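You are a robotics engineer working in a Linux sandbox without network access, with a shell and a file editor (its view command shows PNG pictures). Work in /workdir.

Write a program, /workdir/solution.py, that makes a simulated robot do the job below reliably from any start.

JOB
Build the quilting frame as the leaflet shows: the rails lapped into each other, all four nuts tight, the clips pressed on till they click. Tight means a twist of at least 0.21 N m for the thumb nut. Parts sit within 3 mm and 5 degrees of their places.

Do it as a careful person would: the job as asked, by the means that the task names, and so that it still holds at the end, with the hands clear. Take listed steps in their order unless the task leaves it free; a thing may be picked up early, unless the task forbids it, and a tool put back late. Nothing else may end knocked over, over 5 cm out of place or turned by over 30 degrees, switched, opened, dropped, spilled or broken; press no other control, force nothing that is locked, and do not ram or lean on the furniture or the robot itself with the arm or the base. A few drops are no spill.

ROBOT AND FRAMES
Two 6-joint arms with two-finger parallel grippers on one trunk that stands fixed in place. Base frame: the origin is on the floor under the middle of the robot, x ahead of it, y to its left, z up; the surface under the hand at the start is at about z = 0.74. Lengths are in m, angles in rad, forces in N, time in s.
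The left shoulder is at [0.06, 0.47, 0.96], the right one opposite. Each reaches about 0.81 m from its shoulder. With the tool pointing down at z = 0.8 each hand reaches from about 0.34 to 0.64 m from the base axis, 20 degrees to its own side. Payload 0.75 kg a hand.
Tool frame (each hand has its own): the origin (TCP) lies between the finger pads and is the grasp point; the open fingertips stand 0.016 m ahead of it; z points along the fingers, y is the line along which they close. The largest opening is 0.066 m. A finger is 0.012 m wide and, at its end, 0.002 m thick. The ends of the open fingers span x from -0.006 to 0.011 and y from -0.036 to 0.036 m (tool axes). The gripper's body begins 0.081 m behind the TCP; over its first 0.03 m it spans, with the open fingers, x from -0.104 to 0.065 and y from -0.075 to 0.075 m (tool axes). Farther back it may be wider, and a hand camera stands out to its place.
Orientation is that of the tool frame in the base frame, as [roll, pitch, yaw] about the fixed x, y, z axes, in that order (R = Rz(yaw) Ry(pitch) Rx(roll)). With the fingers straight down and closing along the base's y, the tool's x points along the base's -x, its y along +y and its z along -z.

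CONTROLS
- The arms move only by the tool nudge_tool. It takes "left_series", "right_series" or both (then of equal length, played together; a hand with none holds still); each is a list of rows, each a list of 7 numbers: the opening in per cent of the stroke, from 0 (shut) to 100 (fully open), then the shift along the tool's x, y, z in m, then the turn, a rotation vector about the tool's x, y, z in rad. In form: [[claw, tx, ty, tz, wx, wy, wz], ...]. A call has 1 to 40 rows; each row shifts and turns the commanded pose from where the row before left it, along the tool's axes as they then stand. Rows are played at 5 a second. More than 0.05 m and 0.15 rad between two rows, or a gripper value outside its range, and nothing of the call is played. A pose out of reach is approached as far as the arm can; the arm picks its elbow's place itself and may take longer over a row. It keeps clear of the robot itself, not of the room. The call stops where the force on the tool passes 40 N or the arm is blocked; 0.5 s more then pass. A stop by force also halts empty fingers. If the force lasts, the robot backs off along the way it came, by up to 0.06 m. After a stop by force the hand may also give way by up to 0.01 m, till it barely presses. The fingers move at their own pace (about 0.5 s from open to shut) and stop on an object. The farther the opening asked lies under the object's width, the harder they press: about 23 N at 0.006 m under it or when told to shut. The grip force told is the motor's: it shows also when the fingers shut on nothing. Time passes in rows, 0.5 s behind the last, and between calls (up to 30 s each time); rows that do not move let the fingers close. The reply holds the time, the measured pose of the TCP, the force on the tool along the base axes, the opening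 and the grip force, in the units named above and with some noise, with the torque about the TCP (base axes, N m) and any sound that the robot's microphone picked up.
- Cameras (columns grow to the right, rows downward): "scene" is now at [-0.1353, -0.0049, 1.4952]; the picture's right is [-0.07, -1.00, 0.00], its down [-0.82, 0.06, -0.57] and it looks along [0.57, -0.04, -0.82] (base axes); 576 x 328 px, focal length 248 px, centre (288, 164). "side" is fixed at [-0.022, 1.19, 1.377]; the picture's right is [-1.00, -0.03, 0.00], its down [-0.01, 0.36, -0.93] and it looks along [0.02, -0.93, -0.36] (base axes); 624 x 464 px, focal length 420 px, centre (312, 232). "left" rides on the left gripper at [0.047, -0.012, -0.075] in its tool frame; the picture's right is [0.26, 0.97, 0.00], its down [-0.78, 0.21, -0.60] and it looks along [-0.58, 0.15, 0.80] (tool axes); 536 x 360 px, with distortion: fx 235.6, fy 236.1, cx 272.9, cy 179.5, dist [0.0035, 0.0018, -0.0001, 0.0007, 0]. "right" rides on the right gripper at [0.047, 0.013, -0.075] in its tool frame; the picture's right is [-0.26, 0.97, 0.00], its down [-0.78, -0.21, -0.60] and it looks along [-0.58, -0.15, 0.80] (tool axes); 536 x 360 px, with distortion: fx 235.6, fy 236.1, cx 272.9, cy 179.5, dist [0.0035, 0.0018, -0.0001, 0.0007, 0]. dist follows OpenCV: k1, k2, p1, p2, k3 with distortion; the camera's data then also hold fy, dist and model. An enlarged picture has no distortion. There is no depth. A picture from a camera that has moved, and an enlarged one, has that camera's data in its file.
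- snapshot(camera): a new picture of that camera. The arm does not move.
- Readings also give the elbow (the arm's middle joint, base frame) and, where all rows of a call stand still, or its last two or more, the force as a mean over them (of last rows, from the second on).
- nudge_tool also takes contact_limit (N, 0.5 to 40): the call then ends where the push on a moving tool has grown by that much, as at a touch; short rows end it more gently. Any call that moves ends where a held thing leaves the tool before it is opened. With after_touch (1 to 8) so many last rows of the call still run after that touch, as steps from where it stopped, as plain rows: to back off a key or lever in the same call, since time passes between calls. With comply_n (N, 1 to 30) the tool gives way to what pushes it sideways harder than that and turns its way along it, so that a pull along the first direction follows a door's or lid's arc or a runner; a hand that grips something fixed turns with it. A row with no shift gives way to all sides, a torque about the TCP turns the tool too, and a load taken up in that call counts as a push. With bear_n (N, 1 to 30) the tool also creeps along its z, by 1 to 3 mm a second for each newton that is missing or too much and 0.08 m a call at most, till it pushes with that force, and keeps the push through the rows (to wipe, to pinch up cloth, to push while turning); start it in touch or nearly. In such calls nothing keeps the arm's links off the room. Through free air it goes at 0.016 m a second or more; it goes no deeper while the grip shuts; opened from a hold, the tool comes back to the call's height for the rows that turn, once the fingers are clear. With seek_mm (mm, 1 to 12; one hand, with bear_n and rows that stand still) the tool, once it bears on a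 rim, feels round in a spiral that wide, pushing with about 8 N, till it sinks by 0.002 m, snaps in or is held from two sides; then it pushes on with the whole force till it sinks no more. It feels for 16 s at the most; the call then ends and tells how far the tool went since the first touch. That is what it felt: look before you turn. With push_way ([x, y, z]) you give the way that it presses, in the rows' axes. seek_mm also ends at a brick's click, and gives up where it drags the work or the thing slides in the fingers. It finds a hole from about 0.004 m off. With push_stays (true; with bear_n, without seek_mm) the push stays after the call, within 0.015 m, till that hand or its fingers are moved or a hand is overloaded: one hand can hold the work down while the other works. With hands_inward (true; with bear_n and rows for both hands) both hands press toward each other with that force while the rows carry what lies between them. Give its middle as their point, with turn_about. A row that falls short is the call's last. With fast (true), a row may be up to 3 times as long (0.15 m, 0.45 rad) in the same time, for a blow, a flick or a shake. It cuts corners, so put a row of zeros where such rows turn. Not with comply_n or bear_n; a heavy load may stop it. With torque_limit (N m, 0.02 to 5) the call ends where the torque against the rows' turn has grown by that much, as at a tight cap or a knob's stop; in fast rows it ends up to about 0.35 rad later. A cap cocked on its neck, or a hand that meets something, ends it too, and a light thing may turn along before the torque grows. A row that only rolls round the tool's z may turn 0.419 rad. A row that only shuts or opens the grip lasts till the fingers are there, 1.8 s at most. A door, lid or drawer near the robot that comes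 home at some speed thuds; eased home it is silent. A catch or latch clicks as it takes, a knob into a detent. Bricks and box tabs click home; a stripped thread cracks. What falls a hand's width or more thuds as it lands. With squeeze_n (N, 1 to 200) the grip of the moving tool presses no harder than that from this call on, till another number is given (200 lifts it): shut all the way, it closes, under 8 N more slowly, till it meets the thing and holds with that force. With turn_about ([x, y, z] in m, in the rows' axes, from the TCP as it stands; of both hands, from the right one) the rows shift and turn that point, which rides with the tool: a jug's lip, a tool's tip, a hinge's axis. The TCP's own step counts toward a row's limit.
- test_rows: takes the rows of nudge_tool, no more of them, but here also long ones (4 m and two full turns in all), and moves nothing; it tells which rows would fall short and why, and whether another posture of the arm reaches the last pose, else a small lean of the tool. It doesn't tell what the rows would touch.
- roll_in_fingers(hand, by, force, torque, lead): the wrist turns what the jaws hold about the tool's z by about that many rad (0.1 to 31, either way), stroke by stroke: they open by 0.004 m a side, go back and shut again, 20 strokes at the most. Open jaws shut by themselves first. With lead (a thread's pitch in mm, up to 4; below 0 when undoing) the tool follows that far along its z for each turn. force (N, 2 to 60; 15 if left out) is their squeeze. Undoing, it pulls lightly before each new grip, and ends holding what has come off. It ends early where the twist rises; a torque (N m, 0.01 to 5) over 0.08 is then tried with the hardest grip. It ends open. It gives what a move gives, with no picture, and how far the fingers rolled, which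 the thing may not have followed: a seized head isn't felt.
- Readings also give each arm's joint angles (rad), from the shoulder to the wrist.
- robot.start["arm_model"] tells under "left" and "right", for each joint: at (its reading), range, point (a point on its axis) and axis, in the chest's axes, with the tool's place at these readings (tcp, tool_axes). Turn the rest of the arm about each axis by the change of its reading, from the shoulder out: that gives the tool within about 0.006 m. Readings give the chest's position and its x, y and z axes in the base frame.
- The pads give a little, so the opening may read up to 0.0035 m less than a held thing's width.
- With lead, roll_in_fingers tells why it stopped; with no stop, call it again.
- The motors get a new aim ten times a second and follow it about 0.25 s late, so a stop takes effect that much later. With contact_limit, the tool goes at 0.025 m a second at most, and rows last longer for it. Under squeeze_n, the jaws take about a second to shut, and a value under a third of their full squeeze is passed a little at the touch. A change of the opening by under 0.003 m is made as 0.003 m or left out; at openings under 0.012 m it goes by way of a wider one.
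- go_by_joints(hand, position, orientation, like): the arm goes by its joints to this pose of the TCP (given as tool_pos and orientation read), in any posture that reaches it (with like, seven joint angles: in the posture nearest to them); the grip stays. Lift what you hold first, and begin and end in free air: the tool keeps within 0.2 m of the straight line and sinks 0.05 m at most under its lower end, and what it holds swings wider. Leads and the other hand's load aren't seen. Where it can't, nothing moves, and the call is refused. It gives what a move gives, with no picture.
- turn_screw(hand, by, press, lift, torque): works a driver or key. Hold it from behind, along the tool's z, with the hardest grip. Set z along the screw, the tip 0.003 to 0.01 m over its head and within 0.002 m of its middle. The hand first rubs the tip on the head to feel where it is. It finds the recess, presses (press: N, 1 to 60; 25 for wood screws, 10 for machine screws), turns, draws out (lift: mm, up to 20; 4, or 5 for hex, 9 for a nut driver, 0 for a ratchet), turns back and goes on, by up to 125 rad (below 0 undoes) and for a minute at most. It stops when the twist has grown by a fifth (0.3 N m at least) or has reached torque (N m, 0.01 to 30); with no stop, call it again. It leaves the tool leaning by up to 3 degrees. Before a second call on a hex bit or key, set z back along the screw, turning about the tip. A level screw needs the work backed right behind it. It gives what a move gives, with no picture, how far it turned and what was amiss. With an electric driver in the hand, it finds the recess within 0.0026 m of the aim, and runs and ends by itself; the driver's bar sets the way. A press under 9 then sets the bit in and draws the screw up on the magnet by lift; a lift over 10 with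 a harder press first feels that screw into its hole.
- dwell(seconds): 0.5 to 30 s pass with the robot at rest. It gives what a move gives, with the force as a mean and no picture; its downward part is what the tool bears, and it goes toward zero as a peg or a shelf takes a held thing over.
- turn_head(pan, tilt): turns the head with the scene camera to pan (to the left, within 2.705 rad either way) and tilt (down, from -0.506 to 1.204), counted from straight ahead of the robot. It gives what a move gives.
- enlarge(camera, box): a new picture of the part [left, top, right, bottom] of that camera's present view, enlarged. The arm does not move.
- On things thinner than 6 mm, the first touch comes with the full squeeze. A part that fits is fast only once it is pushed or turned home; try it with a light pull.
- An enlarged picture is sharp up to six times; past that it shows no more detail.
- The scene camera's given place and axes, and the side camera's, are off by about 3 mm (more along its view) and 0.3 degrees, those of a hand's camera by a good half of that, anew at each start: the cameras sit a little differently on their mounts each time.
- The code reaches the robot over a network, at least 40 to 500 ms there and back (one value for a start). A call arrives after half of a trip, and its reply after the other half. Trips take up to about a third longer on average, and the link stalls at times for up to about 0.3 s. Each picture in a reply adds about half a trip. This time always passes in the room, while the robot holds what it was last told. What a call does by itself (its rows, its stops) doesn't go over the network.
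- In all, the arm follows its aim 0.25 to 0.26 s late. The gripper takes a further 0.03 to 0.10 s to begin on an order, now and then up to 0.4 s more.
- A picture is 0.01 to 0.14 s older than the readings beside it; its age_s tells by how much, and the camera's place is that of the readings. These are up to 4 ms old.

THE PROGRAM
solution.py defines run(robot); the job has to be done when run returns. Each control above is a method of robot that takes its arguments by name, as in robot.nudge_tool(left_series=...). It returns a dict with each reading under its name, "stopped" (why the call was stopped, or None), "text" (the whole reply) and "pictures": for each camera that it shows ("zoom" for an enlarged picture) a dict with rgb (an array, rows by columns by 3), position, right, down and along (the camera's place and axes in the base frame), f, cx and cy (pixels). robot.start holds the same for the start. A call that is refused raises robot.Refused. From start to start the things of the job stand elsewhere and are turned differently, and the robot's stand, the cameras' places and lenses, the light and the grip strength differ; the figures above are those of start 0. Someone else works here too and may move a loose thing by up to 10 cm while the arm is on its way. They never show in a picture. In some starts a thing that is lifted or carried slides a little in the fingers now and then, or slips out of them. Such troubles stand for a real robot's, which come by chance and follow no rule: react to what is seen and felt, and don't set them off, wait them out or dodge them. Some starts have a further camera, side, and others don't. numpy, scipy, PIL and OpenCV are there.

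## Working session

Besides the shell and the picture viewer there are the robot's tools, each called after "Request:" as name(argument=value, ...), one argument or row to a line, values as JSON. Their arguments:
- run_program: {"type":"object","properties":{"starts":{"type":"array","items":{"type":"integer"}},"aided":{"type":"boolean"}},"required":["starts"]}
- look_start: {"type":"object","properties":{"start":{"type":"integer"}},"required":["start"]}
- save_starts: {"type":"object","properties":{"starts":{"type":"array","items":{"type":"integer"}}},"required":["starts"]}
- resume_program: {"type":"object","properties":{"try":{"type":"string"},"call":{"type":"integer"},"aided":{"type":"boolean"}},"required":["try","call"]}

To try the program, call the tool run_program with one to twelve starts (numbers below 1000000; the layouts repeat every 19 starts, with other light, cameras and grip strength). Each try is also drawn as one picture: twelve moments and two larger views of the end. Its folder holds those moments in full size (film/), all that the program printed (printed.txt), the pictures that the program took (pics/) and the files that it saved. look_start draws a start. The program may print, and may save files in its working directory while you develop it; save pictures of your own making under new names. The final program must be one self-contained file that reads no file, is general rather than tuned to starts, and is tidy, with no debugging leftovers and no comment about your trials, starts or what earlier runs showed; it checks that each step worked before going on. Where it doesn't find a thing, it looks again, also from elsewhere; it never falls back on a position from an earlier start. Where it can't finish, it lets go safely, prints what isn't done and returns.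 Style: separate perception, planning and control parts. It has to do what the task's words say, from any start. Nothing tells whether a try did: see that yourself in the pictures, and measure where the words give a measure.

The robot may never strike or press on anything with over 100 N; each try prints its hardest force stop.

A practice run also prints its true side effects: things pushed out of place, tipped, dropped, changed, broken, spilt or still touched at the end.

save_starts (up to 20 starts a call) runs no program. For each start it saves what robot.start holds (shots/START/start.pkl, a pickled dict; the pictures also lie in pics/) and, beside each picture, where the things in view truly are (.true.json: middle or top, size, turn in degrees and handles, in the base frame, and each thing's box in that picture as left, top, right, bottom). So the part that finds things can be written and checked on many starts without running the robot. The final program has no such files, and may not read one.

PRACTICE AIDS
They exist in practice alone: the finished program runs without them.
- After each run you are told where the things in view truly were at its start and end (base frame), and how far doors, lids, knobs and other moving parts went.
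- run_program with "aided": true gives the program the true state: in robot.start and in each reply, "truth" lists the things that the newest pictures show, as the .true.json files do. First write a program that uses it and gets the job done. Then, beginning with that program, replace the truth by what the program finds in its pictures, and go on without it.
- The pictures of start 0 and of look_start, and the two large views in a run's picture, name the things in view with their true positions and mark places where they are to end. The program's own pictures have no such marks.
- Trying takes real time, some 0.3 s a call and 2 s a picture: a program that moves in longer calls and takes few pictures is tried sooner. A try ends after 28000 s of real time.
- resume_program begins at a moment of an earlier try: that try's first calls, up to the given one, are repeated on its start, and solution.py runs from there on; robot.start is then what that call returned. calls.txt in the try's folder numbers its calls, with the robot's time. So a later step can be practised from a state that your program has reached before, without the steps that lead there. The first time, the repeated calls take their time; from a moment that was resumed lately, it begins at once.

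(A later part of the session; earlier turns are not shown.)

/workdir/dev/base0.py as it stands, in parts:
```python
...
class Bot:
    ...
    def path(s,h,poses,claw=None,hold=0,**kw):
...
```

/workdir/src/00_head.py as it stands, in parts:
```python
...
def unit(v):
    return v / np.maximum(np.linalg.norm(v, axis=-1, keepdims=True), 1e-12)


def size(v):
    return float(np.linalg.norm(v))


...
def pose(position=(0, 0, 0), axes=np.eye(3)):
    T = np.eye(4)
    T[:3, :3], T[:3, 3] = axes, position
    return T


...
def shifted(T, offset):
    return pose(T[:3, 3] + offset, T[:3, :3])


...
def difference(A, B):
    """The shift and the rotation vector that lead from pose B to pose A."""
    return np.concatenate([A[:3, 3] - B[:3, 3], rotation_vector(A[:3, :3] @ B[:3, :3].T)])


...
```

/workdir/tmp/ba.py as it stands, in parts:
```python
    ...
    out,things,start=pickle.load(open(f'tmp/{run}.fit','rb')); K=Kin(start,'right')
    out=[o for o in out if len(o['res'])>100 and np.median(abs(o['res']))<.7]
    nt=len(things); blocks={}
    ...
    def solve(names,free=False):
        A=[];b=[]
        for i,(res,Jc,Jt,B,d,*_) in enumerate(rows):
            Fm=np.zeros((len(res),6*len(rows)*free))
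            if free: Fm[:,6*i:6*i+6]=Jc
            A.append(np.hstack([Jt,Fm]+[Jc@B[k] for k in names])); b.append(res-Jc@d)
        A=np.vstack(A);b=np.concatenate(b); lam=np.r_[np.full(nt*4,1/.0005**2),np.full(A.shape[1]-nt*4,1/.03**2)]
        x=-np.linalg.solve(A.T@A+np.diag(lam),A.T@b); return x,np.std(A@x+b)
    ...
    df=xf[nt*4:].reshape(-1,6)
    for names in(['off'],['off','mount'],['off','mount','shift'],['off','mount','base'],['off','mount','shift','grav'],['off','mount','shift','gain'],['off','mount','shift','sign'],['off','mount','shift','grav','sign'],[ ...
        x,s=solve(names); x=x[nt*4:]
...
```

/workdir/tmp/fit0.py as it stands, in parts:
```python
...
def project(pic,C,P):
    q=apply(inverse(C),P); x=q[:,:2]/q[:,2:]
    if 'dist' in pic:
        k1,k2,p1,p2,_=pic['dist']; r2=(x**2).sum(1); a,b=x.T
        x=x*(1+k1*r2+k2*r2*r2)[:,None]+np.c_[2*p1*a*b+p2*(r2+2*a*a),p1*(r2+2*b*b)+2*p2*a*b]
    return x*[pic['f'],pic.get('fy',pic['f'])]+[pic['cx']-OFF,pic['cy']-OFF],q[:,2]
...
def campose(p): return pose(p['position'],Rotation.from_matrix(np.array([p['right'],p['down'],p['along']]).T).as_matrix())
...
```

```bash
cd /workdir; python3 - <<'EOF'
s=open('tmp/ba.py').read()
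s=s.replace("and np.median(abs(o['res']))<.7]","and np.median(abs(o['res']))<.7 and size(difference(o['C'],campose(o['pic']))[3:])<.08]")
s=s[:s.index("    for names in(")]+'''
    names=['off','mount','shift']
    A=[];b=[]
    for i,(res,Jc,Jt,B,d,*_) in enumerate(rows):
        Fm=np.zeros((len(res),6*len(rows))); Fm[:,6*i:6*i+6]=Jc@B['off']
        A.append(np.hstack([Jt,Fm]+[Jc@B[k] for k in names])); b.append(res-Jc@d)
    A=np.vstack(A);b=np.concatenate(b); lam=np.r_[np.full(nt*4,1/.0005**2),np.full(6*len(rows),1/.006**2),np.full(15,1/.03**2)]
    x=-np.linalg.solve(A.T@A+np.diag(lam),A.T@b); print(np.std(A@x+b),x[-15:]*1000)
    dq=x[nt*4:-15].reshape(-1,6); print(dq.std(0)*1000)
    for k in np.argsort([r[6][3] for r in rows]): print((dq[k]*1000).round(0),rows[k][5],rows[k][6][1:])
'''
open('tmp/ba2.py','w').write(s)
EOF
python3 tmp/ba2.py | cut -c1-130
```

```text
free 0.32052491034590463 32
{'frame base': np.float64(-0.68), 'long rail': np.float64(-0.0), 'short rail': np.float64(-0.0), 'turned leg': np.float64(-0.64), 
0.3470237180731291 [  5.     2.5   -1.51 -27.45 -13.72  -3.9   -1.14   0.65  -0.04  -2.27   3.35  -3.94  -4.8    2.69   0.27]
[2.37 3.2  1.73 4.16 2.89 2.77]
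[ 1. -0. -6. -4.  2.  5.] [-0.46  0.5   1.69  0.96  1.39  1.59] [ 9.51  4.14 -0.58 -0.43 -0.  ]
[ 2. -3. -0. -4. -4.  2.] [-0.3   0.    2.4   1.42  0.74  2.02] [ 5.6   3.94 -0.4  -0.37 -0.  ]
[ -9.  16.   2.  22.  12. -12.] [-0.7   0.44  2.18  1.41  1.04  3.06] [ 7.72  2.76 -0.38 -0.62  0.  ]
[ 2. -0. -1. -3. -2.  1.] [-0.15 -0.03  2.3   1.13  0.53  3.05] [ 5.88  4.48 -0.31 -0.05 -0.  ]
[ 2. -1. -0. -3. -2.  1.] [-0.15 -0.03  2.3   1.13  0.54  3.05] [ 5.88  4.48 -0.31 -0.05 -0.  ]
[ 0.  1. -2. -1.  2.  1.] [-0.04  0.08  2.06  0.55  0.73  3.06] [ 7.04  4.75 -0.26  0.15 -0.  ]
[ 0.  0. -2. -1.  2.  0.] [-0.04  0.08  2.05  0.55  0.73  3.06] [ 7.05  4.76 -0.26  0.16 -0.  ]
[ 0. -1. -0. -0. -1. -0.] [0.04 0.27 1.85 0.34 0.81 0.44] [ 8.51  4.71 -0.18  0.15  0.  ]
[ 0. -2.  1. -1. -1. -1.] [ 0.08 -0.03  2.29  0.88  0.34  1.24] [ 6.02  4.59 -0.17  0.22 -0.  ]
[-0.  0. -1.  1.  2. -1.] [0.05 0.06 2.05 0.36 0.69 3.06] [ 6.97  4.84 -0.17  0.25 -0.  ]
[ 3. -2.  2. -3. -5.  1.] [-0.01  0.    2.39  1.02  0.26  3.07] [ 5.74  4.07 -0.13  0.13 -0.  ]
[-0. -3.  1.  0.  1. -0.] [0.1  0.04 2.11 0.25 0.58 2.65] [ 6.75  4.81 -0.1   0.33 -0.  ]
[ 0.  0. -0.  2. -2.  1.] [ 0.12  0.09  2.13  0.36  0.38 -0.4 ] [ 7.07  4.67 -0.09  0.41  0.  ]
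[ 1. -1. -0. -1.  1. -1.] [ 0.11  0.19  1.91  0.17  0.76 -1.78] [ 7.96  4.83 -0.09  0.24 -0.  ]
[ 1. -2.  1. -1. -1. -1.] [0.11 0.17 1.84 0.11 0.84 1.4 ] [ 8.05  5.01 -0.06  0.24  0.  ]
[ 1. -2.  1.  0. -0. -1.] [ 0.09  0.2   1.8   0.1   0.89 -0.67] [ 8.26  5.04 -0.06  0.22  0.  ]
[-0. -1.  1.  1. -1.  1.] [0.11 0.15 1.84 0.09 0.94 0.31] [ 7.87  5.02 -0.06  0.18  0.  ]
[ 3. -1.  2. -1. -1.  1.] [ 0.22  0.04  1.92  0.04  0.98 -1.82] [ 7.01  5.07 -0.03  0.17 -0.  ]
[ 3. -0.  1. -2. -1.  2.] [0.21 0.36 1.54 0.02 1.22 0.21] [ 9.43  5.03 -0.01  0.02  0.  ]
[-2.  0.  1. -1.  2. -1.] [0.15 0.04 2.47 3.03 0.16 0.36] [ 5.7   3.77 -0.01 -0.62 -0.  ]
[-2.  0.  1. -1.  3. -1.] [0.1  0.03 2.49 3.07 0.12 0.47] [ 5.58  3.7  -0.   -0.59 -0.  ]
[-1.  0.  0. -1. -0. -2.] [ 0.17 -0.13  2.5  -0.07  0.09  1.6 ] [4.8  4.27 0.   0.56 0.  ]
[-2.  3. -4.  1. -3.  1.] [ 0.24 -0.22  2.75 -3.07  0.35  2.94] [ 3.57  3.75  0.01 -0.72  0.  ]
[ 2. -1. -1. -1.  1.  2.] [ 0.15  0.39  1.58 -0.02  1.06  0.09] [9.61 4.97 0.02 0.1  0.  ]
[ 2. -1. -0. -0.  1. -0.] [ 0.19  0.25  1.71 -0.02  1.05 -1.25] [ 8.65  5.02  0.02  0.12 -0.  ]
[-0. -0. -1.  1.  1. -2.] [ 0.19  0.39  1.59 -0.07  1.13  2.07] [9.55 4.89 0.05 0.03 0.  ]
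[-3.  1. -0.  0. -2.  0.] [ 0.32 -0.27  2.59 -0.91  0.18  1.09] [3.84 4.44 0.09 0.28 0.  ]
[-3.  1. -0.  1. -1.  0.] [ 0.35 -0.27  2.6  -1.17  0.2   1.37] [3.81 4.41 0.12 0.12 0.  ]
[ 2. -1.  2. -3. -2.  5.] [ 0.37  0.06  2.03 -0.24  0.8  -0.96] [ 6.93  4.84  0.13  0.21 -0.  ]
[ 0. -3.  1.  1.  2. -2.] [ 0.35  0.22  1.67 -0.18  1.08  2.46] [8.57 5.19 0.13 0.15 0.  ]
[-1. -1.  2.  1. -0. -1.] [ 0.63  0.13  2.13 -0.88  0.81  2.78] [ 6.95  4.3   0.38 -0.11  0.  ]
[-2.  2.  1.  0. -2.  2.] [ 0.76 -0.08  2.39 -1.07  0.76  1.43] [ 5.19  4.17  0.39 -0.18  0.  ]
free 0.3018132660175818 33
{'frame base': np.float64(-0.7), 'long rail': np.float64(-0.0), 'short rail': np.float64(-0.0), 'turned leg': np.float64(-0.48), '
0.3107626917206523 [  8.11   5.35  -5.32 -29.84 -12.52  -2.89   0.51   0.38  -1.47  -0.69   3.31  -2.91  -3.32   0.92  -0.02]
[2.54 1.83 1.62 1.23 3.31 1.54]
[ 2. -2. -5. -2.  0.  5.] [-0.46  0.49  1.71  0.96  1.39  1.58] [ 9.42  4.12 -0.57 -0.43  0.  ]
[ 2. -2. -1. -2. -3.  2.] [-0.3  -0.01  2.4   1.42  0.73  2.03] [ 5.54  3.98 -0.4  -0.36  0.  ]
[ 2. -2. -0. -2. -3.  1.] [-0.15 -0.04  2.32  1.14  0.53  3.05] [ 5.79  4.5  -0.31 -0.04  0.  ]
[ 2. -2.  0. -2. -3.  0.] [-0.15 -0.04  2.32  1.13  0.53  3.06] [ 5.78  4.49 -0.31 -0.04  0.  ]
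[ 1.  0. -2.  0.  1. -0.] [-0.04  0.07  2.06  0.55  0.73  3.06] [ 6.97  4.76 -0.26  0.16  0.  ]
[ 1.  1. -2.  0.  1. -0.] [-0.04  0.07  2.06  0.55  0.73  3.06] [ 6.97  4.77 -0.26  0.16  0.  ]
[-12.   8.  -3.  -1.  16.  -0.] [-0.47  0.28  2.37  1.69  0.66  0.73] [ 6.73  2.86 -0.25 -0.51 -0.  ]
[-0. -1. -1. -0.  0. -0.] [0.04 0.27 1.86 0.34 0.8  0.44] [ 8.44  4.7  -0.18  0.16 -0.  ]
[ 0. -0.  1. -1. -2. -0.] [ 0.08 -0.03  2.3   0.88  0.33  1.24] [ 5.96  4.61 -0.17  0.22 -0.  ]
[ 0.  1. -2.  2.  2. -1.] [0.05 0.05 2.07 0.36 0.68 3.06] [ 6.88  4.85 -0.17  0.26  0.  ]
[ 1. -1.  1. -1. -3.  1.] [ 0.   -0.01  2.41  1.04  0.24  3.04] [ 5.66  4.08 -0.12  0.14  0.  ]
[-0. -0. -0.  1.  1. -1.] [0.1  0.03 2.12 0.26 0.57 2.65] [ 6.67  4.82 -0.1   0.34 -0.  ]
[-0.  1.  0.  1. -4.  1.] [ 0.12  0.08  2.14  0.36  0.37 -0.39] [ 7.    4.68 -0.09  0.42 -0.  ]
[ 2.  1. -2.  0.  1. -1.] [ 0.11  0.18  1.92  0.17  0.76 -1.77] [ 7.9   4.83 -0.09  0.24  0.  ]
[ 1. -1.  1. -1. -1. -0.] [0.11 0.16 1.86 0.12 0.84 1.4 ] [ 7.96  5.01 -0.07  0.24 -0.  ]
[ 1. -1.  0.  0. -2. -1.] [ 0.1   0.19  1.81  0.09  0.89 -0.66] [ 8.21  5.04 -0.06  0.22  0.  ]
[-0. -2.  1.  2. -1.  1.] [0.12 0.14 1.85 0.09 0.93 0.32] [ 7.78  5.02 -0.06  0.19 -0.  ]
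[ 2. -0.  1.  1. -1. -1.] [ 0.22  0.03  1.92  0.05  0.98 -1.82] [ 7.    5.11 -0.03  0.19  0.  ]
[ 2. -0.  1. -1. -0.  0.] [0.21 0.35 1.55 0.02 1.22 0.21] [ 9.37  5.03 -0.01  0.02 -0.  ]
[-2.  0.  1.  0. -0. -2.] [0.15 0.02 2.48 3.06 0.14 0.34] [ 5.6   3.82 -0.01 -0.63  0.  ]
[-2. -0.  1. -0. -0. -1.] [0.1  0.02 2.5  3.09 0.12 0.45] [ 5.5   3.69 -0.   -0.6   0.  ]
[-2. -0.  1. -1.  0. -1.] [ 0.18 -0.15  2.5  -0.16  0.09  1.71] [ 4.72  4.29  0.01  0.55 -0.  ]
[-4.  3. -2.  1. -1. -1.] [ 0.24 -0.23  2.75 -3.07  0.34  2.93] [ 3.5   3.8   0.01 -0.72  0.  ]
[ 2. -0. -0.  0. -1.  0.] [ 0.19  0.24  1.71 -0.03  1.04 -1.23] [8.6  5.02 0.02 0.12 0.  ]
[ 2. -0. -0. -2. -1.  3.] [ 0.16  0.38  1.6  -0.03  1.05  0.11] [9.53 4.97 0.02 0.1  0.  ]
[ 0. -1. -1.  2.  3. -3.] [ 0.2   0.38  1.6  -0.07  1.12  2.08] [ 9.49  4.88  0.05  0.03 -0.  ]
[-2.  1.  1. -0. -0.  1.] [ 0.33 -0.28  2.59 -0.91  0.2   1.1 ] [3.81 4.47 0.1  0.28 0.  ]
[-1.  0.  1.  0.  1.  1.] [ 0.37 -0.27  2.61 -1.23  0.22  1.44] [3.75 4.4  0.13 0.08 0.  ]
[ 1. -1.  3. -1. -2.  3.] [ 0.38  0.05  2.04 -0.25  0.8  -0.93] [6.88 4.84 0.14 0.21 0.  ]
[ 1. -0.  0.  2.  2. -2.] [ 0.35  0.2   1.68 -0.19  1.07  2.46] [ 8.47  5.19  0.14  0.15 -0.  ]
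[-0. -1.  3.  1. -3. -0.] [ 0.51  0.14  1.89 -0.52  0.94  0.26] [7.68 4.94 0.31 0.09 0.  ]
[ 0. -0.  2.  2.  1. -2.] [ 0.64  0.13  2.14 -0.89  0.82  2.8 ] [ 6.93  4.27  0.38 -0.12 -0.  ]
[-2.  2.  2. -0. -1.  2.] [ 0.78 -0.08  2.39 -1.08  0.77  1.46] [ 5.16  4.16  0.4  -0.19  0.  ]
```

```bash
cd /workdir
cat > tmp/fing.py <<'EOF'
import sys; sys.path.insert(0,'/workdir/tmp')
from fit0 import *
from scipy.optimize import least_squares
def mount(h):
    s=1 if h=='right' else -1
    right=unit(np.array([-.2565*s,.9666,0])); along=unit(np.array([-.5773,-.1532*s,.802])); along=unit(along-right*(right@along))
    return pose([.0471,.0125*s,-.0755],np.array([right,np.cross(along,right),along]).T)
pic=dict(f=235.6,fy=236.1,cx=272.9,cy=179.5)
M=mount('right')
def tri(obs):
    A=[];b=[]
    for side,w,u,v in obs:
        d=M[:3,:3]@np.array([(u/1.75-272.9)/235.6,(v/1.75-179.5)/236.1,1]); o=M[:3,3].copy()
        d=unit(d*[1,side,1]); o=o*[1,side,1]-[0,w/2,0]; Pm=np.eye(3)-np.outer(d,d); A.append(Pm); b.append(Pm@o)
    x=np.linalg.lstsq(np.vstack(A),np.concatenate(b),rcond=None)[0]; return x*1000,np.abs(np.vstack(A)@x-np.concatenate(b)).max()*1000
print('tip',tri([(-1,.066,342,254),(1,.066,610,186),(-1,.0266,412,236),(1,.0266,522,207)]))
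print('rear tip',tri([(-1,.066,358,285),(1,.066,609,224)]))
print('corner',tri([(-1,.066,165,390),(1,.066,785,256),(-1,.0266,290,367),(1,.0266,597,298)]))
# lines from all start pictures
lines={'rear':{-1:[(357,290),(300,580)],1:[(613,232),(790,556)]},'ridge':{-1:[(330,260),(110,384)],1:[(625,186),(900,203)]},'tip':{-1:[(346,260),(355,279)],1:[(608,193),(609,217)]}}
obs={k:[] for k in lines}
for s in range(20):
    d=pickle.load(open(f'shots/{s}/start.pkl','rb'))
    for h in('right','left'):
        p=d['pictures'][h]; G=cv2.GaussianBlur(p['rgb'].astype(np.float32).mean(2),(0,0),.7); Mh=mount(h)
        for k in lines:
            for side,(a,b) in lines[k].items():
                a=np.array(a)/1.75-.5;b=np.array(b)/1.75-.5; inside=np.array([(150,200) if side<0 else (400,140)][0],float)
                if h=='left':
                    for q in(a,b,inside): q[0]=2*272.4-q[0]
                    side=-side
                u=a+np.linspace(0,1,20)[:,None]*(b-a); n=unit((b-a)[::-1]*[1,-1]); n*=-np.sign(n@(inside-a))
                ss=np.arange(-12,12,.25); g=(u[:,None]+n*ss[:,None]).astype(np.float32); pr=cv2.remap(G,g[...,0],g[...,1],cv2.INTER_LINEAR)
                dd=(pr[:,4:]-pr[:,:-4]); o=ss[2:-2][(dd/(pr[:,:-4]+30)).argmax(1)]
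                c=np.polyfit(np.arange(20),o,1); r=o-np.polyval(c,np.arange(20))
                if np.std(r)<.5: obs[k].append((p,Mh,side,u+n*o[:,None],s,h))
def resid(x,per=False):
    A,B,C,D,E=x[:15].reshape(5,3); out=[]
    for k,(P,Q) in dict(rear=(A,C),tip=(A,B),ridge=(E,D)).items():
        for p,Mh,side,u,s,h in obs[k]:
            dm=x[15:].reshape(40,3)[2*s+(h=='left')]
            e,_=project(p,shifted(Mh,dm/1000),(np.array([P,Q])/1000+[0,.033,0])*[1,side,1]); n=unit((e[1]-e[0])[::-1]*[1,-1]); out.append((u[[0,-1]]-e[0])@n)
    return np.r_[np.concatenate(out)*2,x[15:]/1.2,10*(C[2]+50),10*(D[2]+30),10*(E[2]-16),10*A[1],10*B[1],(B[0]-7.5)*10,10*(A[2]-16),3*(B[2]-16)]
x0=np.r_[-2,0,16,7.5,0,16,-15,0,-50,20,15,-30,7.5,2,16,np.zeros(120)]
r=least_squares(resid,x0,loss='soft_l1'); print({k:len(v) for k,v in obs.items()},r.x[:15].reshape(5,3),np.std(r.fun[:-129])/2)
dm=r.x[15:].reshape(20,2,3); print(dm.mean(0),dm.std(0),dm[0],dm[19])
EOF
python3 tmp/fing.py
```

```text
tip (array([ 8.62, -0.13, 15.  ]), np.float64(0.7772907162238388))
rear tip (array([ 0.16, -1.45, 13.34]), np.float64(0.19180710502398907))
corner (array([ 18.43,   5.48, -37.61]), np.float64(0.5721546762511541))
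{'rear': 26, 'ridge': 50, 'tip': 71} [[ -1.91  -0.08  15.99]
 [  7.5    0.02  16.17]
 [-26.1    6.62 -50.  ]
 [ 16.83  22.51 -30.  ]
 [  7.2    3.59  16.  ]] 0.3731049676068599
[[-0.26  0.07  0.01]
 [ 0.31  0.33 -0.31]] [[1.62 1.19 2.01]
 [1.47 0.84 2.28]] [[-1.9   1.02  0.65]
 [-1.24  0.86  0.66]] [[ 0.1   0.52 -0.87]
 [-0.4   2.4  -0.07]]
```

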